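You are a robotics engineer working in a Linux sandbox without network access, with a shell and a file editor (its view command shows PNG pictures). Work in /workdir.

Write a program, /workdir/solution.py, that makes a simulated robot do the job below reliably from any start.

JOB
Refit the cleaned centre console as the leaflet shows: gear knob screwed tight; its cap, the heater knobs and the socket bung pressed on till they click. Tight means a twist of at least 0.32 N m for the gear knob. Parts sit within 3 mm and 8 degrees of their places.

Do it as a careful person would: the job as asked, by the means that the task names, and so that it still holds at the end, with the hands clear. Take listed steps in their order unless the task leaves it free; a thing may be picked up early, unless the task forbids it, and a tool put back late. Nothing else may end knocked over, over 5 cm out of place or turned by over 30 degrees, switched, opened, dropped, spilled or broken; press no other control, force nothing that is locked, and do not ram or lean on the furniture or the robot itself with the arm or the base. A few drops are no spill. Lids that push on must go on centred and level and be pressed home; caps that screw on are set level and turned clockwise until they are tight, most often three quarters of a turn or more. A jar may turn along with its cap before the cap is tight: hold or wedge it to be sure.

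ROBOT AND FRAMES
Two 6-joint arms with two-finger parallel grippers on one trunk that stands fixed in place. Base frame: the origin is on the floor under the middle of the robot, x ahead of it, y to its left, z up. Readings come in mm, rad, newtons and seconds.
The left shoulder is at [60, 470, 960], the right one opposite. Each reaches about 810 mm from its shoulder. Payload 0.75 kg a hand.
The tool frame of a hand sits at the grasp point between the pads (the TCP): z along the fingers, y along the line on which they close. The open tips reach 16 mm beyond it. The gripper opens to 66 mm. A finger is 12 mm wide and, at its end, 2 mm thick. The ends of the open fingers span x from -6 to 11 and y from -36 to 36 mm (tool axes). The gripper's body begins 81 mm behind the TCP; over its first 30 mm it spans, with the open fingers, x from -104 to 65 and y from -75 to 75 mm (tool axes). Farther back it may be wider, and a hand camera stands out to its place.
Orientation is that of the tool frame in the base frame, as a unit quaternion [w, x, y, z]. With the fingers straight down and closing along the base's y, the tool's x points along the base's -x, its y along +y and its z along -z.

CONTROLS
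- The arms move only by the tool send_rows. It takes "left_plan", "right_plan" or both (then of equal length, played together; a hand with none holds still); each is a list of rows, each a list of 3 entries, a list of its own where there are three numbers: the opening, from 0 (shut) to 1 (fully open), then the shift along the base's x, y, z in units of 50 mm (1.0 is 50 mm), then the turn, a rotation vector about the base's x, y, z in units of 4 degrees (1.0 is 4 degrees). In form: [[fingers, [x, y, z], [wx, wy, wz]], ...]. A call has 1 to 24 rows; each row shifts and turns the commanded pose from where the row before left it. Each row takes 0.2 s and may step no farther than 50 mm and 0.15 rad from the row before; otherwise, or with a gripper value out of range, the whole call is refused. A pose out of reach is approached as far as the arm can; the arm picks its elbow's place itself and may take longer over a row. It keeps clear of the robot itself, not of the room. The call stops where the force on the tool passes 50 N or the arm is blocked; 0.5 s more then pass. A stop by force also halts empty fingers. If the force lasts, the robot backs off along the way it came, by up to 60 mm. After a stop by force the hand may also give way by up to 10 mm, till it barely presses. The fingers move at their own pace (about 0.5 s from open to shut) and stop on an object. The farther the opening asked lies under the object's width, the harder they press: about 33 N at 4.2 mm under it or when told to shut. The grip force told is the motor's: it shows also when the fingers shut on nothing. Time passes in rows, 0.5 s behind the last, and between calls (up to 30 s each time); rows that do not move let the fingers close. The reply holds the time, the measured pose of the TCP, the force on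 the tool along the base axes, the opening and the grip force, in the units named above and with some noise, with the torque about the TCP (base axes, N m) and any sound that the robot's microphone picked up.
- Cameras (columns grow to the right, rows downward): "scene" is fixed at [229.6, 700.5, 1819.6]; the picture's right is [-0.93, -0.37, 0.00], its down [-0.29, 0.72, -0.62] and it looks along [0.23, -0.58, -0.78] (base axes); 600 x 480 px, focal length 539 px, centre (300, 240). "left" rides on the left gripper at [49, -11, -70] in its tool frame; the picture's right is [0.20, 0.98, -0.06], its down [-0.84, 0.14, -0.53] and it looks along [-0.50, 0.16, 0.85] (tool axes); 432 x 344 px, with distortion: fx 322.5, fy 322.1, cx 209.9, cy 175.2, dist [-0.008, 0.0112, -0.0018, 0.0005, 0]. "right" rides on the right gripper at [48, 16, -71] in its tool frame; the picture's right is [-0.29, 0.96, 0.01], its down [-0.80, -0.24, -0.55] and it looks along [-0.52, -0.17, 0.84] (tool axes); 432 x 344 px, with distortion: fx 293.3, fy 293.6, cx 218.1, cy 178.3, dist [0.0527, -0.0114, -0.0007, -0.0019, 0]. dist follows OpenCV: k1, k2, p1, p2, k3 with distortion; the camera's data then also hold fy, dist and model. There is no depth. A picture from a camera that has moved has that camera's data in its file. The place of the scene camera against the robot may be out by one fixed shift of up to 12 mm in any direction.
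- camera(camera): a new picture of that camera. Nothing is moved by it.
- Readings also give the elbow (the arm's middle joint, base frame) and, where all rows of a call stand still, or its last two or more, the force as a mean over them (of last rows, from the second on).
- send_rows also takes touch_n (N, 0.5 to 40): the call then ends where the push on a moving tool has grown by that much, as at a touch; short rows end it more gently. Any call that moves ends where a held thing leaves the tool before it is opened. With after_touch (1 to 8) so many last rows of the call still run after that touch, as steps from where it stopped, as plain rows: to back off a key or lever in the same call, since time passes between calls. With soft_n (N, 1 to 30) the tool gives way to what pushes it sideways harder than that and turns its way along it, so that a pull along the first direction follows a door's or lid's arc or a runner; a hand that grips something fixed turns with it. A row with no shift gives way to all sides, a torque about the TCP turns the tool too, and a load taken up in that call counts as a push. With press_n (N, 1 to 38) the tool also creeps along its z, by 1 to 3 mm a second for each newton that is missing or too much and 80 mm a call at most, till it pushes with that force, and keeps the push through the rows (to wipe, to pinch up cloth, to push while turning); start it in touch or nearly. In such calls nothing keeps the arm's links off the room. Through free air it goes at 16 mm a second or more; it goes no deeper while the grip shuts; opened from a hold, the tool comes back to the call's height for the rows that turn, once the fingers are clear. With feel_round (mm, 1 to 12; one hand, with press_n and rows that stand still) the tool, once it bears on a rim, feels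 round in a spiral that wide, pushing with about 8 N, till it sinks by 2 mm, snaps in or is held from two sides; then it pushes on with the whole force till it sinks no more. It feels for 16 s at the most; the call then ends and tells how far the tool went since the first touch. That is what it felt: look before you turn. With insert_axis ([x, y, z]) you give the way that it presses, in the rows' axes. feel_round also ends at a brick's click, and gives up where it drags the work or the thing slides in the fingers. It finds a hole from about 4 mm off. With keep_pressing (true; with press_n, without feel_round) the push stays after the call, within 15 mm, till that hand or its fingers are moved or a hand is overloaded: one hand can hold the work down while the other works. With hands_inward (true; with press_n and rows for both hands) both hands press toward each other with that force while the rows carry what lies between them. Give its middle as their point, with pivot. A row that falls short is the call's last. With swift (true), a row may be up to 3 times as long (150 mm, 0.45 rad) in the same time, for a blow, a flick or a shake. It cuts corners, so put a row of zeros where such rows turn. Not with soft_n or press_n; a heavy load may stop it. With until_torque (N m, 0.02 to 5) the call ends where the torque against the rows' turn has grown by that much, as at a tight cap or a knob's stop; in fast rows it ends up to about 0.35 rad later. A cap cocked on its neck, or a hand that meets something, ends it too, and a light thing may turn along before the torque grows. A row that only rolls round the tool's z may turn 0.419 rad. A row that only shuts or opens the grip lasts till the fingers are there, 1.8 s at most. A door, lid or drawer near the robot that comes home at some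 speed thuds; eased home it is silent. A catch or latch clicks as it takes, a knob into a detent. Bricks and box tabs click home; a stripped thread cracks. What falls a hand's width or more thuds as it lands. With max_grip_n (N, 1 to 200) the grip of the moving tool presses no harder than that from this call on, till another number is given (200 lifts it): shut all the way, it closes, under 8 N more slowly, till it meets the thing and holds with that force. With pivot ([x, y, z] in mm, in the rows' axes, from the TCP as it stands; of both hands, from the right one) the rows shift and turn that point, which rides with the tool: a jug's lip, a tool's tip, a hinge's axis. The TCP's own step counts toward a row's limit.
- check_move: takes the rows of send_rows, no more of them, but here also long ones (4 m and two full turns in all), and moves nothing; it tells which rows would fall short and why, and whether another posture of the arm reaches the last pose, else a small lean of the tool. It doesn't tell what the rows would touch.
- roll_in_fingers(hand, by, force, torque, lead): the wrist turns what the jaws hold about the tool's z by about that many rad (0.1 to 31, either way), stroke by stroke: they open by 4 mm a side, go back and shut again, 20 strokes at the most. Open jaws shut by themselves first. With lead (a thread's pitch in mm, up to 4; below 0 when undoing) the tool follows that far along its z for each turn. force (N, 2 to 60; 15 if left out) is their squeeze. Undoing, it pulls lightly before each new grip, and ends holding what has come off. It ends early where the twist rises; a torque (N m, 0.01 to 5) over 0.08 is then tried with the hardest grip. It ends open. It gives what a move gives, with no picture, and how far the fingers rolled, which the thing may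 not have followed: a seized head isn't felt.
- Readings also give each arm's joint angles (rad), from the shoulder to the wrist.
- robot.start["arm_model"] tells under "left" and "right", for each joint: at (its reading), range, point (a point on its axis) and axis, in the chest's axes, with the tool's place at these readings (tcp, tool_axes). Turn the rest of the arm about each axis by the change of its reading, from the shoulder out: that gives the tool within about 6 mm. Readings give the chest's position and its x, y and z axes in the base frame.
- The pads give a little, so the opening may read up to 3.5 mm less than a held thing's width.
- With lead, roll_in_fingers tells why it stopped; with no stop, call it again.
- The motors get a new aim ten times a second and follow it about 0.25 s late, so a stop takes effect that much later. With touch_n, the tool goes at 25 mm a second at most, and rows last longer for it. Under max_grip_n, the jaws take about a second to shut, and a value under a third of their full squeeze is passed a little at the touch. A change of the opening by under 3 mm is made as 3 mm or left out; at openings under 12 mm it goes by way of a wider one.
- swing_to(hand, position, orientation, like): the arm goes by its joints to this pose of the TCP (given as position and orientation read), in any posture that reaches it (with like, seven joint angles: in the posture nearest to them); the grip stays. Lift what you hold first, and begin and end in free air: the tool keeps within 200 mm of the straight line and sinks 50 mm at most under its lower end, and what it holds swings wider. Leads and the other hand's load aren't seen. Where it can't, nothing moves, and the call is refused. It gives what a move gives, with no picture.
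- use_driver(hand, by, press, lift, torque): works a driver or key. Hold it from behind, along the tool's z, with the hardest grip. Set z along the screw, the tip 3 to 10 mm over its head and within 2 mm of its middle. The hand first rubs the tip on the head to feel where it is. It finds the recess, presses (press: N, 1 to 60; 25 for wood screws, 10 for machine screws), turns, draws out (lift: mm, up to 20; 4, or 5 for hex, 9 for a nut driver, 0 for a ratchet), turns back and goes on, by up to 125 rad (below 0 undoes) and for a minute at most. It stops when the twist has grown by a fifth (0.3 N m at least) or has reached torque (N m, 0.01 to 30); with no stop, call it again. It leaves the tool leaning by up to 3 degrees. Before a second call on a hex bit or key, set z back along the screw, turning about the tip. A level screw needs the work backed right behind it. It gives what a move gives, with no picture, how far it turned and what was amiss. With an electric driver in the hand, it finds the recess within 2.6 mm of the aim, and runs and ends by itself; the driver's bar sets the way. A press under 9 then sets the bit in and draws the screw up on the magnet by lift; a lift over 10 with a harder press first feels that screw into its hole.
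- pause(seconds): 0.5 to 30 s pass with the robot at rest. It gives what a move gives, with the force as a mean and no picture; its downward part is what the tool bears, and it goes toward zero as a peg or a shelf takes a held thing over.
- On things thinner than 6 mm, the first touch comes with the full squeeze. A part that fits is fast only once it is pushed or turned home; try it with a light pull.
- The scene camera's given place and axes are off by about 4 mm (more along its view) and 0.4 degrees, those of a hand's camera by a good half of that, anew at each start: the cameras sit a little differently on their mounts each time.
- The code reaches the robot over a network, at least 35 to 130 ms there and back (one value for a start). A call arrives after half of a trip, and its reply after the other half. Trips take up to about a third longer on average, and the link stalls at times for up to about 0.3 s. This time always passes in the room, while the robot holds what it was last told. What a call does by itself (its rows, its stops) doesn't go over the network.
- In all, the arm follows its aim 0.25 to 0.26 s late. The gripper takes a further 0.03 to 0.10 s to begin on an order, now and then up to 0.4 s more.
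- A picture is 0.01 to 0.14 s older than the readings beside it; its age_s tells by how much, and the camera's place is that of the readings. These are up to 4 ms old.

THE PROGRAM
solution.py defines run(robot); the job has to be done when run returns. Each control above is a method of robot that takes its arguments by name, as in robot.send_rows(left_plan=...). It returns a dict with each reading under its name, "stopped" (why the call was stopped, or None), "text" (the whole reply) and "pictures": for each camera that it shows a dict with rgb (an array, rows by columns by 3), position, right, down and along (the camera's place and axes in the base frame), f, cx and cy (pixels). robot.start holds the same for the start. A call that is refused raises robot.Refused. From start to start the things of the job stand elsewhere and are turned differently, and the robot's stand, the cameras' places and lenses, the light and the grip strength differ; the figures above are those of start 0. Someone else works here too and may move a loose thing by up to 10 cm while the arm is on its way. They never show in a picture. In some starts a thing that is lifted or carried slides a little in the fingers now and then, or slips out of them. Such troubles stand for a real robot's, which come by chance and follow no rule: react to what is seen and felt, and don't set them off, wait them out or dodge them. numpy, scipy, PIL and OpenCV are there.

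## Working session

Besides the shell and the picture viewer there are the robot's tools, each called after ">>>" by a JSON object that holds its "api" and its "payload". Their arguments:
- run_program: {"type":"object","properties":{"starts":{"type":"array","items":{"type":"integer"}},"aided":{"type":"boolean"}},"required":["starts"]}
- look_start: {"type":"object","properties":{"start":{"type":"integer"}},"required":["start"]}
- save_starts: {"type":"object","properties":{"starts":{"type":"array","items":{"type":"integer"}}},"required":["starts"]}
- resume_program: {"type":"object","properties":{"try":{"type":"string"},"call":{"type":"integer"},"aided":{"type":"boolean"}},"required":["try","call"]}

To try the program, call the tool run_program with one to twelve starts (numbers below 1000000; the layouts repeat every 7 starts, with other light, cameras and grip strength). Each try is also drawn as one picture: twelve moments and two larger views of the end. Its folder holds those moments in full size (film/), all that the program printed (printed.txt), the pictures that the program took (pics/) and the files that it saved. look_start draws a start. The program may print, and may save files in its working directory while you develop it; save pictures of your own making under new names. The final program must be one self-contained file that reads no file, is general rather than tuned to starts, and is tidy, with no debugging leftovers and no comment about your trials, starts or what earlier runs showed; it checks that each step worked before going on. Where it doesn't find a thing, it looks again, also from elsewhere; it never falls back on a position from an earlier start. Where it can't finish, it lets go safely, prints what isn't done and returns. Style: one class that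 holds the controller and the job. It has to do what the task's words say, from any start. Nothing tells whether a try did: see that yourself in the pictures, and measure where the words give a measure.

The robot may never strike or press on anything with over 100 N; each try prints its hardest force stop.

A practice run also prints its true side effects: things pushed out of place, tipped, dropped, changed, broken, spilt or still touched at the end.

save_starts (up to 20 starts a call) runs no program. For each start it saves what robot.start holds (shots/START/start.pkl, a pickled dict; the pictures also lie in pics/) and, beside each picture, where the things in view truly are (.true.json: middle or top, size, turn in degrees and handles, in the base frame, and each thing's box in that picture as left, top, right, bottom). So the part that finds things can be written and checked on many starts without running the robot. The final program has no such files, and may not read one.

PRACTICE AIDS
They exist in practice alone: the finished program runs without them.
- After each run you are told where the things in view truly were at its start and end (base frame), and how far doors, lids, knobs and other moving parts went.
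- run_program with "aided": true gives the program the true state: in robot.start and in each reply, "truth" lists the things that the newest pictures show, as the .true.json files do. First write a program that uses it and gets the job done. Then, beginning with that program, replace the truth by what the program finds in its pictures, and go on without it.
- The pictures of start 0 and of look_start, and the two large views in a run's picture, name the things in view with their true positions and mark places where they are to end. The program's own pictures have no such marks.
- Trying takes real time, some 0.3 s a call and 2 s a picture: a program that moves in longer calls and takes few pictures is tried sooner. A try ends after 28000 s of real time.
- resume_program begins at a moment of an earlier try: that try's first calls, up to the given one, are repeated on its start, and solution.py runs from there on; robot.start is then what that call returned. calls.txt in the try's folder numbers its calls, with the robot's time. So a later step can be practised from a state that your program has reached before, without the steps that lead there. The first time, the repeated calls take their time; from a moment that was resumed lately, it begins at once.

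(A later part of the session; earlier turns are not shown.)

```bash
cd /workdir && cat src/c_vision.py src/d_things.py src/e_arm.py
```

```text
# ---------------------------------------------------------------- pictures and edge fitting

def make_view(picture):
    """A picture freed of its lens's distortion, with its stated pose and a mask of the pixels that may be used."""
    left, _, right = np.linalg.svd(np.array([picture["right"], picture["down"], picture["along"]], float).T)
    pose = shift(*picture["position"])
    pose[:3, :3] = left @ right
    focal = np.array([picture["f"], picture.get("fy", picture["f"])], float)
    centre = np.array([picture["cx"], picture["cy"]], float) - 0.5
    matrix = np.array([[focal[0], 0, centre[0]], [0, focal[1], centre[1]], [0, 0, 1]])
    rgb = np.asarray(picture["rgb"], np.float32)
    source = cv2.initUndistortRectifyMap(matrix, np.array(picture.get("dist", np.zeros(5)), float), None, matrix,
                                         rgb.shape[1::-1], cv2.CV_32FC1)
    free = cv2.remap(np.ones(rgb.shape[:2], np.uint8), *source, cv2.INTER_NEAREST)
    rgb = np.clip(cv2.remap(rgb, *source, cv2.INTER_CUBIC, borderMode=cv2.BORDER_REPLICATE), 0, 255)
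    return Record(rgb=rgb, soft=cv2.GaussianBlur(rgb, (0, 0), 0.7), stated=pose, pose=pose, focal=focal, centre=centre,
                  free=cv2.erode(free, np.ones((5, 5)), borderValue=0), slopes={}, range=np.inf)


def project(view, points):
    """Pixels of points given in the camera's frame; those behind it land far outside."""
    return np.clip(points[..., :2] / np.maximum(points[..., 2:], 1e-3) * view.focal + view.centre, -2e4, 2e4)


def rays(view, pixels):
    """Unit lines of sight of pixels, in the camera's frame."""
    return unit(np.pad((np.array(pixels) - view.centre) / view.focal, ((0, 0), (0, 1)), constant_values=1))


def sample(image, pixels):
    """Values of an image between its pixels."""
    flat = np.asarray(pixels, np.float32).reshape(-1, 2)
    padded = np.zeros((-(-max(len(flat), 1) // 512) * 512, 2), np.float32)
    padded[:len(flat)] = flat
    values = cv2.remap(image, padded.reshape(-1, 512, 2), None, cv2.INTER_LINEAR, borderMode=cv2.BORDER_REPLICATE)
    return values.reshape(len(padded), -1)[:len(flat)].reshape(np.shape(pixels)[:-1] + image.shape[2:])


def cells(view, pixels):
    """Rows and columns of pixels; those outside the picture go to its border."""
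    return tuple(np.clip(pixels[..., 1 - axis] + 0.5, 0, view.free.shape[axis] - 1).astype(int) for axis in (0, 1))


def usable(view, pixels, free=None):
    """Which pixels lie in the picture and are not masked."""
    return (view.free if free is None else free)[cells(view, pixels)] > 0


def blot(view, mask, points, margin, value=0):
    """Paints the hull of points (camera frame), widened by a margin in pixels, into a mask."""
    points = points[points[:, 2] > 3]
    if len(points) > 2:
        hull = cv2.convexHull(np.rint(project(view, points)).astype(np.int32))
        cv2.fillConvexPoly(mask, hull, value)
        if margin >= 1:
            cv2.polylines(mask, [hull], True, value, int(2 * margin))


def edge_pixels(view, pose, edges):
    """Pixels and picture normals of edges: rows of point, tangent, bright side and weight."""
    points = carry(pose, edges[:, :3])
    pixels = project(view, points)
    along = unit(project(view, points + 0.05 * edges[:, 3:6] @ pose[:3, :3].T) - pixels)
    pixels[points[:, 2] < 10] = -1e4
    return pixels, np.column_stack([along[:, 1], -along[:, 0]])


def edge_candidates(view, pixels, normals, bright, reach):
    """Offsets along each normal of the three clearest steps in colour, and how clear they are (0 to 1)."""
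    pitch = 0.5 if reach < 6 else 1.0
    offsets = np.arange(-reach - 2 * pitch, reach + 2.1 * pitch, pitch)
    line = pixels[:, None] + offsets[:, None] * normals[:, None]
    side = 1.3 * normals[:, None, ::-1] * [1, -1]
    profile = (sample(view.soft, line) + sample(view.soft, line + side) + sample(view.soft, line - side)) / 3
    slope = (profile[:, 2:] - profile[:, :-2]) / (2 * pitch)
    size = np.sqrt((slope ** 2).mean(-1))
    size[slope.sum(-1) * bright[:, None] < 0] = 0
    before, middle, after = size[:, :-2], size[:, 1:-1], size[:, 2:]
    contrast = np.maximum(middle - 1.0, 0) / (profile[:, 2:-2].mean(-1) + 60)
    clear = np.where((middle >= before) & (middle > after), contrast / (contrast + 0.025), 0)
    where = offsets[2:-2] + pitch * np.clip(0.5 * (before - after) / np.minimum(before - 2 * middle + after, -1e-6), -1, 1)
    best = np.argsort(-clear, axis=1)[:, :3]
    return np.take_along_axis(where, best, 1), np.take_along_axis(clear, best, 1)


def fit_edges(view, outline, pose, covariance, reaches=(6, 3, 2), expected=None, free=None):
    """Moves a model (pose: in the camera's frame) onto the picture's edges.

    outline(eye) gives its edges as seen from a point. The covariance, in the model's frame, holds
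    it near the expected pose. Gives the pose, what the picture tells about it (info), how much of
    the outline was in view (seen) and the share of that which lies on edges (support).
    """
    expected = pose if expected is None else expected
    stiffness = np.linalg.inv(covariance + np.diag([1e-4] * 3 + [1e-8] * 3))
    result = Record(pose=pose, info=np.zeros((6, 6)), support=0.0, seen=0.0, count=0, strain=0.0)
    for reach in reaches:
        every = outline(inverse(pose)[:3, 3])
        pixels, normals = edge_pixels(view, pose, every)
        keep = usable(view, pixels, free)
        if keep.sum() < 8:
            return result
        edges, pixels, normals = every[keep], pixels[keep], normals[keep]
        where, clear = edge_candidates(view, pixels, normals, edges[:, 6], reach)
        rank = clear * (clear / np.maximum(clear[:, :1], 1e-6)) ** 2
        index = np.arange(len(edges))
        for width in np.maximum(reach * np.array([0.7, 0.45, 0.3, 0.2]), 0.6):
            points = carry(pose, edges[:, :3])
            misses = where - ((project(view, points) - pixels) * normals).sum(1)[:, None]
            votes = rank / (1 + (misses / width) ** 2) ** 2
            pick = votes.argmax(1)
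            miss, weight = misses[index, pick], votes[index, pick] * edges[:, 7] * 0.5
            across = normals * view.focal / points[:, 2:]
            pull = np.column_stack([across, -(across * points[:, :2]).sum(1) / points[:, 2]]) @ pose[:3, :3]
            jacobian = np.hstack([pull, np.cross(edges[:, :3], pull)])
            info = jacobian.T @ (jacobian * weight[:, None])
            away = as_step(inverse(expected) @ pose)
            pose = pose @ as_pose(np.linalg.solve(info + stiffness, jacobian.T @ (weight * miss) - stiffness @ away))
    on_edge = np.minimum(clear[index, pick] / 0.3, 1) * np.exp(-0.5 * (miss / 1.2) ** 2)
    return Record(pose=pose, info=info, support=np.average(on_edge, weights=edges[:, 7]),
                  seen=edges[:, 7].sum() / every[:, 7].sum(), count=on_edge.sum(),
                  strain=np.sqrt(away @ stiffness @ away), edges=edges, miss=miss, on_edge=on_edge)


def slope_maps(view, width):
    """For eight directions, how near each pixel is to an edge that gets brighter that way; then the same for either way."""
    if width not in view.slopes:
        dx, dy = (cv2.Sobel(view.soft, cv2.CV_32F, *order, scale=1 / 8) for order in ((1, 0), (0, 1)))
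        channel = (dx ** 2 + dy ** 2).argmax(-1)[..., None]
        size = np.sqrt((dx ** 2 + dy ** 2).mean(-1))
        angle = np.arctan2(np.take_along_axis(dy, channel, 2), np.take_along_axis(dx, channel, 2))[..., 0]
        contrast = np.maximum(size - 1.5, 0) / (view.soft.mean(-1) + 60)
        clear = contrast / (contrast + 0.02) * view.free
        disc = cv2.getStructuringElement(cv2.MORPH_ELLIPSE, (2 * width - 1,) * 2)
        maps = np.array([cv2.GaussianBlur(cv2.dilate(clear * np.maximum(np.cos(angle - k * np.pi / 4), 0) ** 4, disc),
                                          (0, 0), 0.5 * width) for k in range(8)], np.float32)
        either = np.maximum(maps, np.roll(maps, 4, 0))
        crossing = 0.5 * np.roll(either, 2, 0)
        view.slopes[width] = np.concatenate([maps - crossing, either - crossing])
    return view.slopes[width]


def match_edges(view, pixels, normals, edges, width, free=None):
    """For each row of pixels that the edges may have: how well they lie on the picture's, and how much of them is in view."""
    facing = normals * np.where(edges[:, 6:7] < 0, -1, 1)
    layer = np.rint(np.arctan2(facing[:, 1], facing[:, 0]) * 4 / np.pi).astype(int) % 8 + 8 * (edges[:, 6] == 0)
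    rows, columns = cells(view, pixels)
    shown, weight = (view.free if free is None else free)[rows, columns], edges[:, 7] / edges[:, 7].sum()
    return (slope_maps(view, width)[layer, rows, columns] * shown) @ weight, shown @ weight


def sweep(views, outline, rest, places, width):
    """How well a model matches the views at each of many places; rest is its pose at the origin."""
    total, seen = np.zeros((2, len(places)))
    tiles = places[:, 0] // 120 + 100 * (places[:, 1] // 120)
    for view, tile in itertools.product(views, np.unique(tiles)):
        inside = np.flatnonzero(tiles == tile)
        middle = places[inside].mean(0)
        pose, offsets = inverse(view.pose) @ shift(*middle) @ rest, (places[inside] - middle) @ view.pose[:3, :3]
        sharpness = min(view.focal[0] / norm(pose[:3, 3]), 1)
        if norm(pose[:3, 3]) < view.range and usable(view, project(view, pose[:3, 3] + offsets)).any():
            edges = outline(inverse(pose)[:3, 3])
            edges = edges[::1 + len(edges) // 90]
            pixels = project(view, carry(pose, edges[:, :3]) + offsets[:, None])
            match, shown = match_edges(view, pixels, edge_pixels(view, pose, edges)[1], edges, width)
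            total[inside] += sharpness * match
            seen[inside] += sharpness * shown
    return total / (seen + 0.15)


def best_places(views, outline, rests, places, width, count):
    """The few poses, well apart, at which a model matches the views best."""
    scores = np.array([sweep(views, outline, rest, places, width) for rest in rests])
    poses = []
    for _ in range(count):
        rest, place = np.unravel_index(scores.argmax(), scores.shape)
        poses.append(shift(*places[place]) @ rests[rest])
        scores[:, norm(places - places[place], axis=1) < 18] = -1
    return poses


def search_edges(view, outline, poses, radius, count=3, free=None):
    """Slides the outlines of some poses over the picture; gives the best few, swung about the camera to match."""
    width = 2 if radius < 25 else 3
    steps = np.arange(-(radius // width), radius // width + 1) * width
    shifts = np.array([s for s in itertools.product(steps, steps) if np.hypot(*s) <= radius], float)
    size = np.array(view.free.shape[::-1])
    found = []
    for pose in poses:
        edges = outline(inverse(pose)[:3, 3])
        pixels, normals = edge_pixels(view, pose, edges)
        near = np.flatnonzero(((pixels > -radius) & (pixels < size + radius)).all(1))
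        if len(near) < 8:
            continue
        near = near[::1 + len(near) // 250]
        match, shown = match_edges(view, pixels[near] + shifts[:, None], normals[near], edges[near], width, free)
        scores = match - 0.2 * shown
        middle = np.clip(np.median(pixels[near], axis=0), 0, size)
        for _ in range(count):
            best = scores.argmax()
            old, new = rays(view, [middle, middle + shifts[best]])
            found.append((scores[best], as_pose([0, 0, 0, *np.cross(old, new)]) @ pose))
            scores[norm(shifts - shifts[best], axis=1) < 3 * width] = -1
    return [pose for _, pose in sorted(found, key=lambda item: -item[0])[:count]]


def best_fit(view, outline, poses, covariance, radius, count=2, free=None):
    """The best fit within a radius (pixels) of some poses, of which the first is the expected one."""
    starts = search_edges(view, outline, poses, radius, count, free) or poses[:1]
    return max((fit_edges(view, outline, start, covariance, (8, 5, 3, 2), poses[0], free) for start in starts),
               key=lambda fit: fit.count * fit.support)


def settled(view, pose, height):
    """A pose moved along the line of sight to a height, and how much larger the thing is if it stands there."""
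    sight = pose[:3, 3] - view.pose[:3, 3]
    gain = (height - view.pose[2, 3]) / sight[2]
    return shift(*(gain - 1) * sight) @ pose, gain


def busy(views, places, radius):
    """Which places show in some view, and in none with only a plain surface for so many mm round them."""
    shown, plain = np.zeros((2, len(places)), bool)
    for view in views:
        calm = (slope_maps(view, 1).max(0) < 0.22) * view.free
        points = carry(inverse(view.pose), places)
        where, near = cells(view, project(view, points)), norm(points, axis=1) < view.range
        shown |= near & (view.free[where] > 0)
        plain |= near & (cv2.distanceTransform(calm, cv2.DIST_L2, 3)[where] * points[:, 2] > radius * view.focal[0])
    return shown & ~plain


def colour_order(colours):
    """The indices of six colours in the order white, red, orange, yellow, green, blue."""
    colours = np.array(colours)
    white = (colours.min(1) ** 2 / colours.max(1)).argmax()
    red, green, blue = (colours / colours[white]).T
    hue = (np.arctan2(np.sqrt(3) * (green - blue), 2 * red - green - blue) + 60 * DEG) % (2 * np.pi)
    hue[white] = -1
    return np.argsort(hue)


# ---------------------------------------------------------------- the console and its parts
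# Sizes are nominal; one common scale is measured at run time. A part's frame is at the middle of its
# foot. The console's is at the middle of its top face, with x from the heater end to the cup end.

DARK, MID, LIGHT = 0.1, 0.5, 0.8
CONSOLE_HALF = np.array([200.0, 80.0])
CONSOLE_HEIGHT = 45.0
LEVER_X, LEVER_TOP, THREAD_START = -35.0, 72.8, 68.6
HEATER_X, SPINDLE_Y, SPINDLE_TOP = -168.0, 50.0, 11.0
SWITCH_HOLES = [(x, y) for x in (-112.0, 42.0) for y in (42.0, 0.0, -42.0)]
CUP_HOLES = [(105.0, 38.0), (105.0, -38.0)]
COIN_X = 170.0
CHAMFER = 1.25
TIGHT = 0.5
COLOUR_NAMES = ("white", "red", "orange", "yellow", "green", "blue")


def make_kind(name, solids, widths, tips, entry, fit="loose", bite=4.0, sides=(0.0,)):
    """A kind of part.

    widths: between the fingers, across x and y (one if it can be held from any side); sides: how far the grip
    lies beside its axis; tips: height of the fingertips; bite: how far behind them the fingers bear on it;
    entry: how far above its seat it first meets the console; fit: loose, click or screw.
    """
    half = np.max([solid.core + solid.corners[:, 0].max() for solid in solids], axis=0)
    crown = solids[-1]
    top = crown.corners[:, 1].argmax()
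    return Record(name=name, solids=solids, widths=widths, tips=tips, entry=entry, fit=fit, bite=bite, sides=sides, half=half,
                  height=crown.corners[top, 1], round=half[0] == half[1], shade=crown.shade[top],
                  face=swept(crown, crown.corners[[top]] - [2, 0])[0],
                  skin=np.vstack([swept(solid, solid.corners)[:, ::2].reshape(-1, 3) for solid in solids]))


SWITCH = make_kind("switch", [
    make_solid(10.7, 12.7, (0, 0, DARK), (0.3, 0, DARK), (0.3, 14.6, DARK), (0, 14.6, DARK)),
    make_solid(9.5, 11.5, (0, 13.5, DARK), (1.5, 13.5, DARK), (1.5, 14.7, MID), (1.5, 24.7, MID), (1, 26, MID), (0, 26, MID))],
    widths=(22, 26), tips=14.5, entry=14)
BUNG = make_kind("socket bung", [
    make_solid(0, 0, (0, 0, MID), (9.5, 0, MID), (9.5, 15.4, DARK), (12, 15.4, DARK), (12, 27.9, DARK), (10, 30, DARK),
               (7.6, 30, MID), (4.9, 30, DARK), (0, 30, DARK))],
    widths=(24,), tips=17, entry=15.4, fit="click")
HEATER_KNOB = make_kind("heater knob", [
    make_solid(0, 0, (0, 0, DARK), (16.5, 0, DARK), (17, 14.8, LIGHT), (17, 18.1, DARK), (15.5, 20, DARK), (0, 20, DARK))],
    widths=(34,), tips=4, entry=SPINDLE_TOP, fit="click")
COIN_HOLDER = make_kind("coin holder", [
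    make_solid(14, 47, (0, 0, 0.3), (3, 0, 0.3), (3, 28, 0.45), (0.6, 28, 0.3), (0.6, 1.5, 0.3), (0, 1.5, 0.3))],
    widths=(34, 100), tips=16.5, entry=16)
CUP_LINER = make_kind("cup liner", [
    make_solid(0, 0, (0, 0, DARK), (28.9, 0, DARK), (29, 43.8, LIGHT), (29, 46.7, DARK), (28.6, 48, DARK), (26, 48, DARK),
               (26, 3.5, DARK), (0, 3.5, DARK))],
    widths=(4,), sides=(-27, 27), tips=37, entry=36, bite=5)
GAITER = make_kind("gaiter", [
    make_solid(39, 35, (0, 0, MID), (2.9, 0, MID), (2.9, 8.5, LIGHT), (0, 8.5, LIGHT)),
    make_solid(0, 0, (0, 8.5, DARK), (34.8, 8.5, DARK), (30, 18.9, DARK), (20.5, 32.6, DARK), (12.8, 40.9, DARK),
               (12.8, 54, DARK), (5.8, 54, DARK), (5.8, 10, DARK), (0, 10, DARK))],
    widths=(25.6,), tips=42, entry=LEVER_TOP + 6)
COLLAR = make_kind("collar", [
    make_solid(0, 0, (5.5, 0, MID), (14.8, 0, MID), (15, 9.8, LIGHT), (5.5, 9.8, DARK), (5.5, 0, DARK))],
    widths=(30,), tips=1.5, entry=LEVER_TOP - 48)
GEAR_KNOB = make_kind("gear knob", [
    make_solid(0, 0, (0, 0, DARK), (12.6, 0, DARK), (12.6, 10, DARK), (19.3, 17.2, DARK), (21.8, 24.9, DARK), (22, 34.1, DARK),
               (20.7, 40.1, DARK), (16.1, 46, DARK), (11.3, 46, DARK), (11.3, 39.3, DARK), (0, 39.3, DARK))],
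    widths=(44,), tips=16, entry=LEVER_TOP - THREAD_START, fit="screw", bite=13)
KNOB_CAP = make_kind("knob cap", [
    make_solid(0, 0, (0, 0, MID), (10.8, 0, MID), (10.8, 5.8, MID), (15.5, 5.8, MID), (15.5, 13.3, LIGHT), (14.3, 15, LIGHT),
               (0, 15, LIGHT))],
    widths=(31,), tips=6.5, entry=6, fit="click")
KINDS = (SWITCH, BUNG, HEATER_KNOB, COIN_HOLDER, CUP_LINER, GAITER, COLLAR, GEAR_KNOB, KNOB_CAP)

# The leaflet's steps in their order: each part with its seat on the console.
STEPS = ([(SWITCH, (x, y, -14)) for x, y in SWITCH_HOLES]
         + [(HEATER_KNOB, (HEATER_X, SPINDLE_Y, 0)), (BUNG, (HEATER_X, 0, -15.4)), (HEATER_KNOB, (HEATER_X, -SPINDLE_Y, 0)),
            (CUP_LINER, (*CUP_HOLES[0], -36)), (CUP_LINER, (*CUP_HOLES[1], -36)), (COIN_HOLDER, (COIN_X, 0, -16)),
            (GAITER, (LEVER_X, 0, -6)), (COLLAR, (LEVER_X, 0, 48)), (GEAR_KNOB, (LEVER_X, 0, THREAD_START)), (KNOB_CAP, (LEVER_X, 0, 98))])

HOLE_EDGES = np.vstack([circle(HEATER_X, 0, 0, 10.3, 24, bright=-1), oblong(COIN_X, 0, 0, 17.75, 50.65, 1.5, 4, bright=-1),
                        oblong(LEVER_X, 0, 0, 43.1, 39.1, 1.5, 4, bright=-1, weight=0.5)]
                       + [oblong(x, y, 0, 11.55, 13.55, 1.5, 3, bright=-1) for x, y in SWITCH_HOLES]
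                       + [circle(x, y, 0, 29.35, 48, bright=-1) for x, y in CUP_HOLES])
RIM_EDGES = oblong(0, 0, 0, *CONSOLE_HALF, 14, 5, weight=0.5)
DOT_EDGES = np.vstack([circle(HEATER_X + 21 * np.cos(angle), y + 21 * np.sin(angle), 0.2, 1.2, 4, weight=0.7)
                       for y in (-SPINDLE_Y, SPINDLE_Y) for angle in np.linspace(-25, 205, 8) * DEG])


def console_outline(eye):
    """The edges of the empty console that show from the eye."""
    holes, rim = HOLE_EDGES.copy(), RIM_EDGES.copy()
    near_side = slant(holes, eye)[:, None] > 1
    holes[:, :3] += CHAMFER * np.where(near_side, outward(holes), -UP)
    rim[:, 6] = slant(rim, eye) > 0.1
    rows = [holes, rim, DOT_EDGES, rod_sides(LEVER_X, 0, 10, 70, 5, eye, weight=0.5)]
    for y in (-SPINDLE_Y, SPINDLE_Y):
        rows += [rod_sides(HEATER_X, y, 3, 10, 3.2, eye, weight=0.5), circle(HEATER_X, y, SPINDLE_TOP, 2.8, 10, bright=1, weight=0.5)]
    return np.vstack(rows)


def rigid(edges):
    return lambda eye: edges


def doubt_of(kind, covariance):
    """The covariance of a part's pose; the yaw of a round one cannot be seen and is left alone."""
    keep = np.array([1, 1, 1, 1, 1, not kind.round])
    return covariance * np.outer(keep, keep)


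def scaled(outline, scale):
    return lambda eye: outline(eye / scale) * [scale, scale, scale, 1, 1, 1, 1, 1]


def part_outline(kind, scale):
    return scaled(lambda eye: solids_outline(kind.solids, eye), scale)


# The leaflet is a board on a stand. Its frame is at the middle of its lower edge, with y up the sheet.
LEAFLET_HALF, LEAFLET_HEIGHT = 216.5, 311.0
LEAFLET_SLOPE = as_pose([0, 0, 0, 60 * DEG, 0, 0])
PLAN_MIDDLE, PLAN_SCALE = np.array([126.8, 43.6]), 0.36
PLAN_SWITCHES = PLAN_MIDDLE + PLAN_SCALE * np.array(SWITCH_HOLES)
PLAN_RIM = oblong(*PLAN_MIDDLE, 0, *PLAN_SCALE * CONSOLE_HALF, 5, 4, bright=-1)
PLAN_EDGES = np.vstack([PLAN_RIM] + [oblong(x, y, 0, 3.9, 4.6, 1, bright=1, weight=0.5) for x, y in PLAN_SWITCHES])
LEAFLET_EDGES = np.vstack([PLAN_RIM, oblong(0, LEAFLET_HEIGHT / 2, 0, LEAFLET_HALF, LEAFLET_HEIGHT / 2, 0, 14, bright=1),
                           polygon([(-103, 42), (32, 10), (42, 59), (-94, 85)], 5, bright=-1),
                           polygon([(-208, 217), (-119, 198), (-113, 229), (-202, 246)], 5, bright=-1)])


# ---------------------------------------------------------------- the arms

SHOULDERS = {"left": np.array([60.0, 470.0, 960.0]), "right": np.array([60.0, -470.0, 960.0])}
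BENCH_MIDDLE = np.array([530.0, 0.0, 740.0])  # only where the first search is centred
ELBOW_AHEAD, UPPER_ARM, FOREARM, HAND = 60.0, 300.0, 300.0, 199.8
LOWEST_ANGLES = np.array([-2.0, -1.2, 0.56, -1.6, 0.2, -2.9])
HIGHEST_ANGLES = np.array([2.0, 1.19, 2.7, 1.6, 2.1, 2.9])
JOINT_PLAY = np.array([4.5, 13.5, 7.5, 2.8, 2.5, 4.2]) / 1000
JOINT_STIFFNESS = np.array([300, 300, 300, 80, 80, 80]) * 1000.0
ARM_WEIGHTS = (14.3, 4.9, 2.2)
FULL_GAP = 66.0


def arm_frames(hand, angles):
    """The poses of elbow, wrist and tool at these joint angles: waist, shoulder, elbow, forearm roll, wrist pitch and roll."""
    elbow = shift(*SHOULDERS[hand]) @ turn_z(angles[0]) @ turn_y(angles[1]) @ shift(ELBOW_AHEAD, 0, UPPER_ARM) @ turn_y(angles[2])
    wrist = elbow @ shift(z=FOREARM) @ turn_z(angles[3]) @ turn_y(angles[4]) @ turn_z(angles[5])
    return elbow, wrist, wrist @ shift(z=HAND)


def arm_pose(hand, angles):
    return arm_frames(hand, angles)[2]


def joint_give(angles, weights):
    """How far each joint gives under weights (N) that hang at the elbow, the wrist and the tool."""
    energy = [np.array(arm_frames("left", angles + 1e-4 * step))[:, 2, 3] @ weights for step in np.eye(7, 6)]
    return (energy[6] - energy[:6]) / 1e-4 / JOINT_STIFFNESS


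def arm_angles(hand, pose):
    """The joint angles for a pose of the tool; out of reach, those of the stretched arm."""
    wrist = pose[:3, 3] - HAND * pose[:3, 2] - SHOULDERS[hand]
    upper, crank = np.hypot(ELBOW_AHEAD, UPPER_ARM), np.arctan2(ELBOW_AHEAD, UPPER_ARM)
    bend = np.arccos(np.clip((wrist @ wrist - upper ** 2 - FOREARM ** 2) / (2 * upper * FOREARM), -1, 1))
    waist = np.arctan2(wrist[1], wrist[0])
    shoulder = (np.arctan2(norm(wrist[:2]), wrist[2]) - crank
                - np.arctan2(FOREARM * np.sin(bend), upper + FOREARM * np.cos(bend)))
    m = (turn_z(waist) @ turn_y(shoulder + bend + crank)).T @ pose
    return np.array([waist, shoulder, bend + crank, np.arctan2(m[1, 2], m[0, 2]), np.arccos(np.clip(m[2, 2], -1, 1)),
                     np.arctan2(m[2, 1], -m[2, 0])])


def true_pose(hand, angles, errors):
    """Where the tool truly is at read angles; errors: six of the joints, then a shift of the arm's base."""
    return shift(*errors[6:9]) @ arm_pose(hand, angles + errors[:6])


def leaning_tool(point, heading, lean):
    """The tool at a point, fingers down but leaning so that they point towards the heading; they close level."""
    return shift(*point) @ turn_z(heading) @ turn_y(-lean) @ FINGERS_DOWN


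def bearing(hand, point):
    return np.arctan2(point[1] - SHOULDERS[hand][1], point[0] - SHOULDERS[hand][0])


def rows_between(first, second, opening):
    """Rows of allowed length that take the commanded pose from the first to the second."""
    travel = second[:3, 3] - first[:3, 3]
    turn = first[:3, :3] @ as_step(inverse(first) @ second)[3:]
    count = int(max(norm(travel) / 48, norm(turn) / 0.145)) + 1
    return [[float(opening), (travel / (50 * count)).tolist(), (turn / (4 * DEG * count)).tolist()]] * count


def gripper_balls(gap):
    """Balls (middle and radius, in the tool's frame) that stand for the fingers, the camera and the gripper's body."""
    back = np.array([0, 4, 9, 15, 22, 30, 40, 52, 66, 82.0])
    fingers = [np.column_stack([x, side * (gap / 2 + y), 16 - back, 0 * back]) for side in (-1, 1)
               for x in (-1.8 - 0.36 * back, np.minimum(8.1 + 0.21 * back, 26)) for y in (0.1 * back, 2 + 0.44 * back)]
    camera = [(x, y, -73, 10) for x in (40, 55) for y in (-24, -8, 8, 24)]
    body = [(x, y, z, 12) for x in np.linspace(-93, 54, 10) for y in np.linspace(-64, 64, 9) for z in (-92, -112, -132)
            if z == -92 or x in (-93, 54) or abs(y) == 64]
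    return np.vstack(fingers + [camera, body])


def block(pose, half, top, corner=0.0):
    """An upright obstacle: a rounded rectangle up to a height."""
    return np.array([*pose[:2, 3], yaw_of(pose), half[0] - corner, half[1] - corner, corner, top])


def block_distances(blocks, points):
    """How far each point is from the nearest block."""
    x, y, yaw, half_x, half_y, corner, top = np.array(blocks).T[:, :, None]
    dx, dy = points[:, 0] - x, points[:, 1] - y
    along = np.abs(dx * np.cos(yaw) + dy * np.sin(yaw)) - half_x
    across = np.abs(dy * np.cos(yaw) - dx * np.sin(yaw)) - half_y
    aside = np.hypot(np.maximum(along, 0), np.maximum(across, 0)) + np.minimum(np.maximum(along, across), 0) - corner
    above = points[:, 2] - top
    return (np.hypot(np.maximum(aside, 0), np.maximum(above, 0)) + np.minimum(np.maximum(aside, above), 0)).min(0)


# ---------------------------------------------------------------- self-calibration
# The estimate holds, for each arm, nine errors (see true_pose) and six of its camera's mount, then
# the console's x, y, z and yaw and the scale of all things.

ARM_ERRORS = {"left": slice(0, 9), "right": slice(15, 24)}
MOUNT_ERRORS = {"left": slice(9, 15), "right": slice(24, 30)}
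ARM_DOUBT = [0.8 * DEG, 0.45 * DEG, 0.45 * DEG, 3 * DEG, 2 * DEG, 3.5 * DEG, 5, 5, 4, 2.5, 2.5, 2.5] + [0.25 * DEG] * 3
FIRST_DOUBT = np.array(2 * ARM_DOUBT + [25, 25, 25, 3 * DEG, 0.06])


def console_pose(estimate):
    return shift(*estimate[30:33]) @ turn_z(estimate[33])


def foreseen(sighting, estimate):
    """The pose in which a hand's camera should see its fingers or the console, at the size it was sought."""
    camera = as_pose(estimate[MOUNT_ERRORS[sighting.hand]]) @ sighting.mount
    if sighting.angles is None:
        return inverse(camera)
    pose = inverse(true_pose(sighting.hand, sighting.angles, estimate[ARM_ERRORS[sighting.hand]]) @ camera) @ console_pose(estimate)
    pose[:3, 3] *= sighting.scale / estimate[34]
    return pose


def linearised(sighting, estimate):
    """How far a sighting is from what is foreseen, and how the latter follows the estimate."""
    back = inverse(foreseen(sighting, estimate))
    jacobian = np.zeros((6, len(estimate)))
    for index in np.r_[ARM_ERRORS[sighting.hand], MOUNT_ERRORS[sighting.hand], 30:35]:
        nudged = estimate.copy()
        nudged[index] += 1e-5
        jacobian[:, index] = as_step(back @ foreseen(sighting, nudged)) / 1e-5
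    return as_step(back @ sighting.pose), jacobian


def updated(estimate, doubt, sighting, about):
    """One step of a Kalman filter, linearised about a given estimate."""
    miss, jacobian = linearised(sighting, about)
    doubt = doubt + np.diag([0] * 30 + [1, 1, 0, 1 / 150, 0]) ** 2 * sighting.slide ** 2
    gain = np.linalg.solve(jacobian @ doubt @ jacobian.T + sighting.noise, jacobian @ doubt).T
    keep = np.eye(len(estimate)) - gain @ jacobian
    return estimate + gain @ (miss - jacobian @ (estimate - about)), keep @ doubt @ keep.T + gain @ sighting.noise @ gain.T
```

```bash
cd /workdir && cat src/k_control.py src/l_look.py src/m_plan.py
```

```text
# ---------------------------------------------------------------- the controller and the job

class ConsoleFitter:
    """Drives both arms and refits the console."""

    def __init__(self, robot):
        self.robot = robot
        self.readings = dict(robot.start)
        self.first_estimate = np.array([0.0] * 30 + [0, 0, 0, 0, 1])
        self.estimate, self.doubt = self.first_estimate.copy(), np.diag(FIRST_DOUBT ** 2)
        self.sightings = []
        self.sounds = ""
        self.parts = []
        self.fixtures = []
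        self.scene_error = np.eye(4)
        self.screens = []
        self.ground = None
        self.arms = {}
        for hand in SHOULDERS:
            mount = inverse(self.read_pose(hand)) @ make_view(robot.start["pictures"][hand]).stated
            command = arm_pose(hand, self.angles(hand) - joint_give(self.angles(hand), ARM_WEIGHTS))
            self.arms[hand] = Record(command=command, lead=np.zeros(6), heading=np.zeros(6), gap=FULL_GAP,
                                     mount=mount, part=None, hold=None, grip=None, parked=False, greys=[])

    # ------------------------------------------------------------ what is known

    @property
    def scale(self):
        return self.estimate[34]

    @property
    def table(self):
        return self.estimate[32] - CONSOLE_HEIGHT * self.scale

    def on_console(self, x=0.0, y=0.0, z=0.0):
        return console_pose(self.estimate) @ shift(x * self.scale, y * self.scale, z * self.scale)

    def read_pose(self, hand):
        pose = shift(*self.readings[hand + "_position"])
        pose[:3, :3] = Rotation.from_quat(np.roll(self.readings[hand + "_orientation"], -1)).as_matrix()
        return pose

    def angles(self, hand):
        return arm_angles(hand, self.read_pose(hand))

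    def gap(self, hand):
        return self.readings[hand + "_finger_gap"]

    def tool(self, hand, angles=None):
        """The tool's true pose, now or at these read angles."""
        return true_pose(hand, self.angles(hand) if angles is None else angles, self.estimate[ARM_ERRORS[hand]])

    def angles_for(self, hand, pose):
        """The angles that are read when the tool truly is at this pose."""
        errors = self.estimate[ARM_ERRORS[hand]]
        return arm_angles(hand, shift(*-errors[6:]) @ pose) - errors[:6]

    def mount(self, hand):
        return as_pose(self.estimate[MOUNT_ERRORS[hand]]) @ self.arms[hand].mount

    def reaches(self, hand, pose):
        angles = self.angles_for(hand, pose)
        return bool(np.all((angles > LOWEST_ANGLES) & (angles < HIGHEST_ANGLES)))

    def skin(self, part, pose=None):
        return carry(part.pose if pose is None else pose, part.kind.skin * self.scale)

    def obstacles(self, ignored=()):
        """Blocks for everything that stands on the table."""
        lever = self.on_console(LEVER_X, 0, LEVER_TOP)
        blocks = self.fixtures + [block(self.on_console(), CONSOLE_HALF * self.scale, self.estimate[32], 12),
                                  block(lever, (6, 6), lever[2, 3], 6)]
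        for y in (-SPINDLE_Y, SPINDLE_Y):
            spindle = self.on_console(HEATER_X, y, SPINDLE_TOP)
            blocks.append(block(spindle, (4, 4), spindle[2, 3], 4))
        for part in self.parts:
            if part not in (*ignored, *(arm.part for arm in self.arms.values())) and not part.lost:
                half = part.kind.half * self.scale
                blocks.append(block(part.pose, half, self.skin(part)[:, 2].max(), half[0] * part.kind.round))
        return blocks

    def room(self, pose, balls, blocks):
        """The least distance of balls that ride on the tool from the blocks."""
        return (block_distances(blocks, carry(pose, balls[:, :3])) - balls[:, 3]).min()

    # ------------------------------------------------------------ moving

    def send(self, hand, commands, **options):
        """Takes the commanded pose through these poses; tells whether all rows ran."""
        arm, rows = self.arms[hand], []
        for command in commands:
            rows += rows_between(arm.command, command, arm.gap / FULL_GAP)
            arm.command = command
        arm.parked = False
        for first in range(0, len(rows), 24):
            reply = self.robot.send_rows(**{hand + "_plan": rows[first:first + 24]}, **options)
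            self.readings.update(reply)
            self.sounds += reply.get("heard", "")
            if reply["stopped"]:
                arm.command, arm.lead = self.read_pose(hand), np.zeros(6)
                return False
        return True

    def follow(self, hand, path, learn=0.7, press=0.0, **options):
        """Goes through joint angles, leading each joint by its sag, its friction and the rest learnt so far."""
        arm, commands = self.arms[hand], []
        start = last = self.angles(hand)
        for angles in path:
            moves = np.abs(angles - last) > 0.0006
            arm.heading = np.where(moves, np.sign(angles - last), arm.heading)
            last = np.where(moves, angles, last)
            commands.append(arm_pose(hand, angles - joint_give(angles, ARM_WEIGHTS - press * UP) + JOINT_PLAY * arm.heading + arm.lead))
        done = self.send(hand, commands, **options)
        if done:
            arm.lead = np.clip(arm.lead + learn * (path[-1] - self.angles(hand)) * (last != start), -0.06, 0.06)
        return done

    def glide(self, hand, goal, pace=10.0, **options):
        """Goes straight to a pose, by so many mm a row."""
        start = self.tool(hand)
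        step = as_step(inverse(start) @ goal)
        count = int(max(norm(step[:3]), 200 * norm(step[3:])) / pace) + 1
        return self.follow(hand, [self.angles_for(hand, blend(start, goal, (n + 1) / count)) for n in range(count)], **options)

    def miss(self, hand, goal, way, point=(0, 0, 12)):
        """How far a point that rides on the tool still has to go along a way, and how far it is to the side."""
        offset = carry(self.tool(hand), point) - carry(goal, point)
        return -offset @ way, offset - (offset @ way) * way

    def swung(self, hand, way, aside):
        """The commanded pose moved across a way by the wrist alone, whose joints stick least."""
        x, y, _ = np.linalg.solve(np.column_stack([self.tool(hand)[:3, :2], way]), aside) / HAND
        return self.arms[hand].command @ shift(z=-HAND) @ as_pose([0, 0, 0, -y, x, 0]) @ shift(z=HAND)

    def nudge(self, hand, way, length, aside=(0, 0, 0)):
        return self.send(hand, [shift(*way * length) @ self.swung(hand, way, aside)])

    def creep(self, hand, goal, way, point=(0, 0, 12), within=0.8):
        """Goes the last millimetres to a pose in small, corrected steps; tells whether it got there."""
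        spare = self.miss(hand, goal, way, point)[0] + 9
        for _ in range(12):
            ahead, aside = self.miss(hand, goal, way, point)
            if spare < 0 or ahead < 1.2 and norm(aside) < within or ahead < -2.5:
                break
            length = np.clip(0.6 * ahead, 1.5, 6) if ahead > 1.2 else 0
            spare -= length
            if not self.nudge(hand, way, length, -0.6 * aside * (norm(aside) > 0.4)):
                return False
        return self.miss(hand, goal, way, point)[0] < 3

    def lean_on(self, hand, rest, force):
        """Presses down with about this force, from a commanded pose at which the tool just touches."""
        return self.send(hand, [arm_pose(hand, arm_angles(hand, rest) + joint_give(self.angles(hand), (0, 0, force)))] * 2)

    def raised(self, hand, pose, height):
        """The pose lifted to a height, and drawn towards the shoulder as far as the arm's reach needs."""
        pose = shift(z=max(height - pose[2, 3], 0)) @ pose
        inward = shift(*3 * unit((SHOULDERS[hand] - pose[:3, 3])[:2]))
        for _ in range(80):
            if self.angles_for(hand, pose)[2] > LOWEST_ANGLES[2] - 0.03:
                break
            pose = inward @ pose
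        return pose

    def travel(self, hand, goal):
        """Goes to a pose by the lowest way that keeps well clear of everything."""
        for other, arm in self.arms.items():
            if other != hand and not arm.parked:
                self.park(other)
        return self.hop(hand, goal)

    def hop(self, hand, goal):
        arm, start = self.arms[hand], self.tool(hand)
        balls = gripper_balls(max(arm.gap, self.gap(hand)))
        if arm.part:
            balls = np.vstack([balls, np.pad(self.skin(arm.part, arm.hold), ((0, 0), (0, 1)))])
        blocks = self.obstacles() + [block(np.eye(4), (2000, 2000), self.table)]
        ends = [(pose[:3, 3], self.room(pose, balls, blocks) - 4) for pose in (start, goal)]
        for height in min(start[2, 3], goal[2, 3]) + np.arange(0, 226, 25):
            stops = [self.angles_for(hand, pose) for pose in
                     (start, self.raised(hand, start, height), self.raised(hand, goal, height), goal)]
            path = []
            for first, second in zip(stops, stops[1:]):
                step = as_step(inverse(self.tool(hand, first)) @ self.tool(hand, second))
                count = int(max(norm(step[:3]) / 28, norm(step[3:]) / 0.1) + 1.5)
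                path += [first + (second - first) * np.sin(np.pi / 2 * (n + 1) / count) ** 2 for n in range(count)]
            if all(self.room(pose, balls, blocks) > min(25, *(room + 0.15 * norm(pose[:3, 3] - end) for end, room in ends))
                   for pose in (self.tool(hand, angles) for angles in path)):
                break
        return self.follow(hand, path, learn=0.5)

    def park(self, hand):
        """Takes an arm out of the other's way and out of the scene camera's view."""
        point = SHOULDERS[hand] * [1, 1.2, 1] + [250, 0, 70]
        self.hop(hand, leaning_tool(point, 0, 0))
        self.arms[hand].parked = True

    def set_gap(self, hand, gap, **options):
        arm = self.arms[hand]
        arm.gap = float(np.clip(gap, 0, FULL_GAP))
        self.send(hand, [arm.command] * 3, **options)

    # ------------------------------------------------------------ looking

    def look(self, hand):
        """A picture from a hand's camera, placed in the room, with the fingers masked."""
        view = make_view(self.robot.camera(camera=hand)["pictures"][hand])
        view.hand, view.angles, view.gap = hand, self.angles(hand), self.gap(hand)
        view.pose = self.tool(hand) @ self.mount(hand)
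        if not self.arms[hand].part and sum(s.hand == hand and s.angles is None for s in self.sightings) < 6:
            self.sight_fingers(view)
        for hull in finger_hulls(view.gap):
            blot(view, view.free, carry(inverse(self.mount(hand)), hull), 4)
        return view

    def hidden(self, view, parts):
        """The view's mask less these parts."""
        free = view.free.copy()
        for part in parts:
            if not part.lost:
                blot(view, free, carry(inverse(view.pose), self.skin(part)), 4)
        return free

    def learn(self, view, sighting):
        """Takes a sighting into the estimate; while there are few, all are gone through anew."""
        self.sightings.append(sighting)
        if sum(s.hand == view.hand for s in self.sightings) > 12:
            self.estimate, self.doubt = updated(self.estimate, self.doubt, sighting, self.estimate)
        else:
            for _ in range(2):
                about, self.estimate, self.doubt = self.estimate, self.first_estimate, np.diag(FIRST_DOUBT ** 2)
                for earlier in self.sightings:
                    self.estimate, self.doubt = updated(self.estimate, self.doubt, earlier, about)
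        view.pose = self.tool(view.hand, view.angles) @ self.mount(view.hand)
        for part in self.parts:
            if part.fitted:
                part.pose = self.on_console(*part.seat)

    def sight_fingers(self, view):
        """Measures where the camera sits from the outline of the fingers."""
        edges, expected = finger_outline(view.gap), inverse(self.mount(view.hand))
        fit = best_fit(view, lambda eye: edges, [expected], spread(3, 3, 3, 0.3, 0.3, 0.3), 24)
        if fit.support > 0.6:
            noise = np.linalg.inv(fit.info + np.linalg.inv(spread(9, 9, 9, 1, 1, 1))) + spread(0.15, 0.15, 0.3, 0.1, 0.1, 0.1)
            self.learn(view, Record(hand=view.hand, angles=None, mount=self.arms[view.hand].mount, pose=fit.pose,
                                    noise=noise, slide=0))

    def console_edges(self, view):
        """The edges of the console and of the parts fitted so far that should show in a view."""
        expected = inverse(view.pose) @ self.on_console()
        eye = inverse(expected)[:3, 3]
        edges = scaled(console_outline, self.scale)(eye)
        pixels = project(view, carry(expected, edges[:, :3]))
        rows = [edges[usable(view, pixels, self.hidden(view, self.parts)) | ~usable(view, pixels)]]
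        for part in self.parts:
            if part.fitted:
                foot = np.array(part.seat) * self.scale
                rows.append(part_outline(part.kind, self.scale)(eye - foot) * ([1] * 7 + [0.3]) + np.pad(foot, (0, 5)))
        return np.vstack(rows)

    def sight_console(self, view):
        """Measures the console in a hand's picture, which calibrates that arm; tells whether it was seen."""
        expected = inverse(view.pose) @ self.on_console()
        sighting = Record(hand=view.hand, angles=view.angles, mount=self.arms[view.hand].mount, pose=expected,
                          scale=self.scale, slide=0.05)
        from_tool = adjoint(inverse(self.mount(view.hand) @ expected))
        flex = from_tool @ spread(0.3, 0.3, 0.3, 0.12, 0.12, 0.12) @ from_tool.T
        jacobian = linearised(sighting, self.estimate)[1]
        doubt = jacobian @ self.doubt @ jacobian.T + flex
        outline, free = rigid(self.console_edges(view)), self.hidden(view, [part for part in self.parts if not part.fitted])
        loose = 9 * doubt + spread(3, 3, 3, 1, 1, 1)
        fit = fit_edges(view, outline, expected, loose, free=free)
        if fit.support < 0.7:
            poses = [turn_z(roll * DEG) @ shift(z=depth) @ expected for roll in (0, -4, 4, -8, 8) for depth in (0, -12, 12, -25, 25)]
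            fit = max(fit, best_fit(view, outline, poses, loose + spread(9, 9, 0, 0, 0, 3), 80, 5, free), key=lambda f: f.count)
        if fit.support < 0.55 or fit.count < 50:
            return False
        sighting.pose, sighting.noise = fit.pose, np.linalg.inv(fit.info + np.linalg.inv(100 * loose)) + flex
        miss = as_step(inverse(expected) @ fit.pose)
        if miss @ np.linalg.solve(doubt + sighting.noise, miss) > 25:
            sighting.slide = 5.0
        self.learn(view, sighting)
        top = project(view, carry(fit.pose, RIM_EDGES[:, :3] * [0.98, 0.93, 0] * self.scale))
        self.arms[view.hand].greys += list(sample(view.soft, top[usable(view, top, free)]))
        return True

    def colour(self, view, kind, pose):
        """The colour of a part's top (pose: in the camera's frame), with the console's grey as one."""
        pixels = project(view, carry(pose, kind.face * self.scale))
        shown = usable(view, pixels)
        return np.median(sample(view.rgb, pixels[shown | ~shown.any()]), axis=0) / np.median(self.arms[view.hand].greys, axis=0)

    def looks_like(self, part, colour):
        """Whether a colour suits a part."""
        if part.kind is SWITCH and part.colour is not None:
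            switches = [other for other in self.parts if other.kind is SWITCH and other.colour is not None]
            return part is min(switches, key=lambda other: norm(unit(other.colour) - unit(colour))) and colour.max() > 0.4
        return {DARK: colour.mean() < 0.8, LIGHT: colour.mean() > 0.65}.get(part.kind.shade, True)

    def clashes(self, part, pose):
        """Whether another part is known to stand there."""
        return any(norm(other.pose[:2, 3] - pose[:2, 3]) < 0.8 * self.scale * (part.kind.half.min() + other.kind.half.min())
                   for other in self.parts if other is not part and not other.lost and not other.fitted)

    def measure(self, view, part, doubt, radius, poses=None):
        """Fits a part near where it is thought to be; tells whether it is there."""
        poses = [inverse(view.pose) @ pose for pose in poses or [part.pose]]
        fit = best_fit(view, part_outline(part.kind, self.scale), poses, doubt_of(part.kind, doubt), radius, 3)
        if fit.support < 0.5 or fit.seen < 0.35 or self.clashes(part, view.pose @ fit.pose):
            return False
        if not self.looks_like(part, self.colour(view, part.kind, fit.pose)):
            return False
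        part.pose = view.pose @ fit.pose
        return True

    def check_hold(self, hand):
        """Measures how the part sits in the fingers; gives the picture, or nothing if the part is gone."""
        arm, view = self.arms[hand], self.look(hand)
        kind, expected = arm.part.kind, inverse(self.mount(hand)) @ arm.hold
        outline, turn = part_outline(kind, self.scale), adjoint(inverse(arm.hold) @ inverse(arm.grip.pose) @ arm.grip.contact)
        fit = fit_edges(view, outline, expected, doubt_of(kind, turn @ spread(0.5, 0.4, 0.6, 0.5, 0.8, 0.6) @ turn.T))
        slid = best_fit(view, outline, [expected], doubt_of(kind, turn @ spread(3, 0.6, 5, 1, 8, 2) @ turn.T), 30)
        if slid.support > fit.support + 0.1:
            fit = slid
        if fit.support < 0.35 or abs(self.gap(hand) - arm.grip.width) > 4.5:
            return None
        arm.hold = self.mount(hand) @ fit.pose
        arm.part.pose = self.tool(hand) @ arm.hold
        return view


    # ------------------------------------------------------------ choosing grips

    def grip(self, kind, heading, lean, side=0.0):
        """A way to hold a part: in the part's frame, where the fingers bear on it and the tool's pose; the width and the opening."""
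        width = kind.widths[round(heading / (90 * DEG) + 1) % len(kind.widths)] * self.scale
        contact = turn_z(heading) @ shift(0, side * self.scale, kind.tips * self.scale + 5 * np.sin(lean) + kind.bite * np.cos(lean))
        return Record(contact=contact, pose=contact @ leaning_tool((0, 0, 0), 0, lean) @ shift(-3, 0, kind.bite - 16),
                      width=width, gap=min(width + 13, FULL_GAP), heading=heading, lean=lean)

    def strain(self, hand, poses, balls, blocks):
        """How awkward some poses of the tool are; infinite if one is out of reach or in something's way."""
        angles = []
        for pose in poses:
            angles.append(self.angles_for(hand, pose))
            if np.any(angles[-1] < LOWEST_ANGLES) or np.any(angles[-1] > HIGHEST_ANGLES):
                return np.inf
        room = min(self.room(pose, balls, blocks) for pose in poses)
        if room < 0:
            return np.inf
        _, _, elbow, twist, pitch, roll = min(angles, key=lambda a: a[2])
        return (6 * np.exp(-room / 3) + 2 * np.exp((LOWEST_ANGLES[2] - elbow) / 0.12) + 3 * np.exp(-pitch / 0.25)
                + 0.2 * twist ** 2 + 0.1 * roll ** 2)

    def plan(self, part, start, end, entry=0.0, limit=np.inf):
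        """The easiest way, cheaper than a limit, for one hand to bring a part from one pose to another; a round part may be turned."""
        kind, blocks = part.kind, self.obstacles([part])
        count = 24 if len(kind.widths) == 1 else 4
        barred = np.where(kind.round | np.eye(count, dtype=bool), 0, np.inf)
        best = Record(cost=limit, hand=None)
        for lean, hand, side in itertools.product(np.arange(0, 49, 4) * DEG, self.arms, kind.sides):
            if 4 * lean ** 2 > best.cost:
                break
            if max(norm((pose[:3, 3] - SHOULDERS[hand])[:2]) for pose in (start, end)) > UPPER_ARM + FOREARM + 220 * np.sin(lean) + 20:
                continue
            grips = [self.grip(kind, 2 * np.pi * n / count, lean, side) for n in range(count)]
            taking, leaving = np.zeros((2, count))
            for n, grip in enumerate(grips):
                balls, first, last = gripper_balls(grip.gap), start @ grip.pose, end @ grip.pose
                taking[n] = self.strain(hand, [shift(z=4) @ first, first @ shift(z=-20), first @ shift(z=-45)], balls, blocks)
                leaving[n] = self.strain(hand, [shift(z=4) @ last, shift(z=entry + 12) @ last, last @ shift(z=-30)], balls, blocks)
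            costs = 4 * lean ** 2 + taking[:, None] + leaving + barred
            take, leave = np.unravel_index(costs.argmin(), costs.shape)
            if costs.min() < best.cost:
                best = Record(cost=costs.min(), hand=hand, grip=grips[take], entry=entry,
                              end=end @ turn_z(grips[leave].heading - grips[take].heading))
        return best

    def resting_spots(self, part):
        """Free spots of the bench, well apart, that are nearest to both hands."""
        spots = grid((450, 0, self.table), (250, 300), 10)
        spots = spots[block_distances(self.obstacles([part]), spots + UP) > norm(part.kind.half) * self.scale + 20]
        spots = [spot for spot in spots if cv2.pointPolygonTest(self.ground, spot[:2].tolist(), False) > 0]
        chosen = []
        for spot in sorted(spots, key=lambda spot: max(norm(spot - shoulder) for shoulder in SHOULDERS.values())):
            if all(norm(spot - other) > 35 for other in chosen):
                chosen.append(spot)
        return chosen[:6]

    def route(self, part):
        """A part's next move: to its seat, or to a spot where it can be taken anew, mostly by the other hand."""
        seat, entry = self.on_console(*part.seat), part.kind.entry * self.scale
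        best = self.plan(part, part.pose, seat, entry)
        limit = best.cost - 2.5
        turns = [0] if part.kind.round else range(-60, 61, 20)
        for spot, turn in itertools.product(self.resting_spots(part) if limit > 1 else [], turns):
            rest = shift(*spot) @ turn_z(yaw_of(seat) + turn * DEG)
            second = self.plan(part, rest, seat, entry, limit)
            first = self.plan(part, part.pose, rest, 0, limit - second.cost) if second.hand else second
            if first.hand:
                best, limit = first, first.cost + second.cost
        if not best.hand:
            raise RuntimeError("no hand can take it where it lies")
        return best
```

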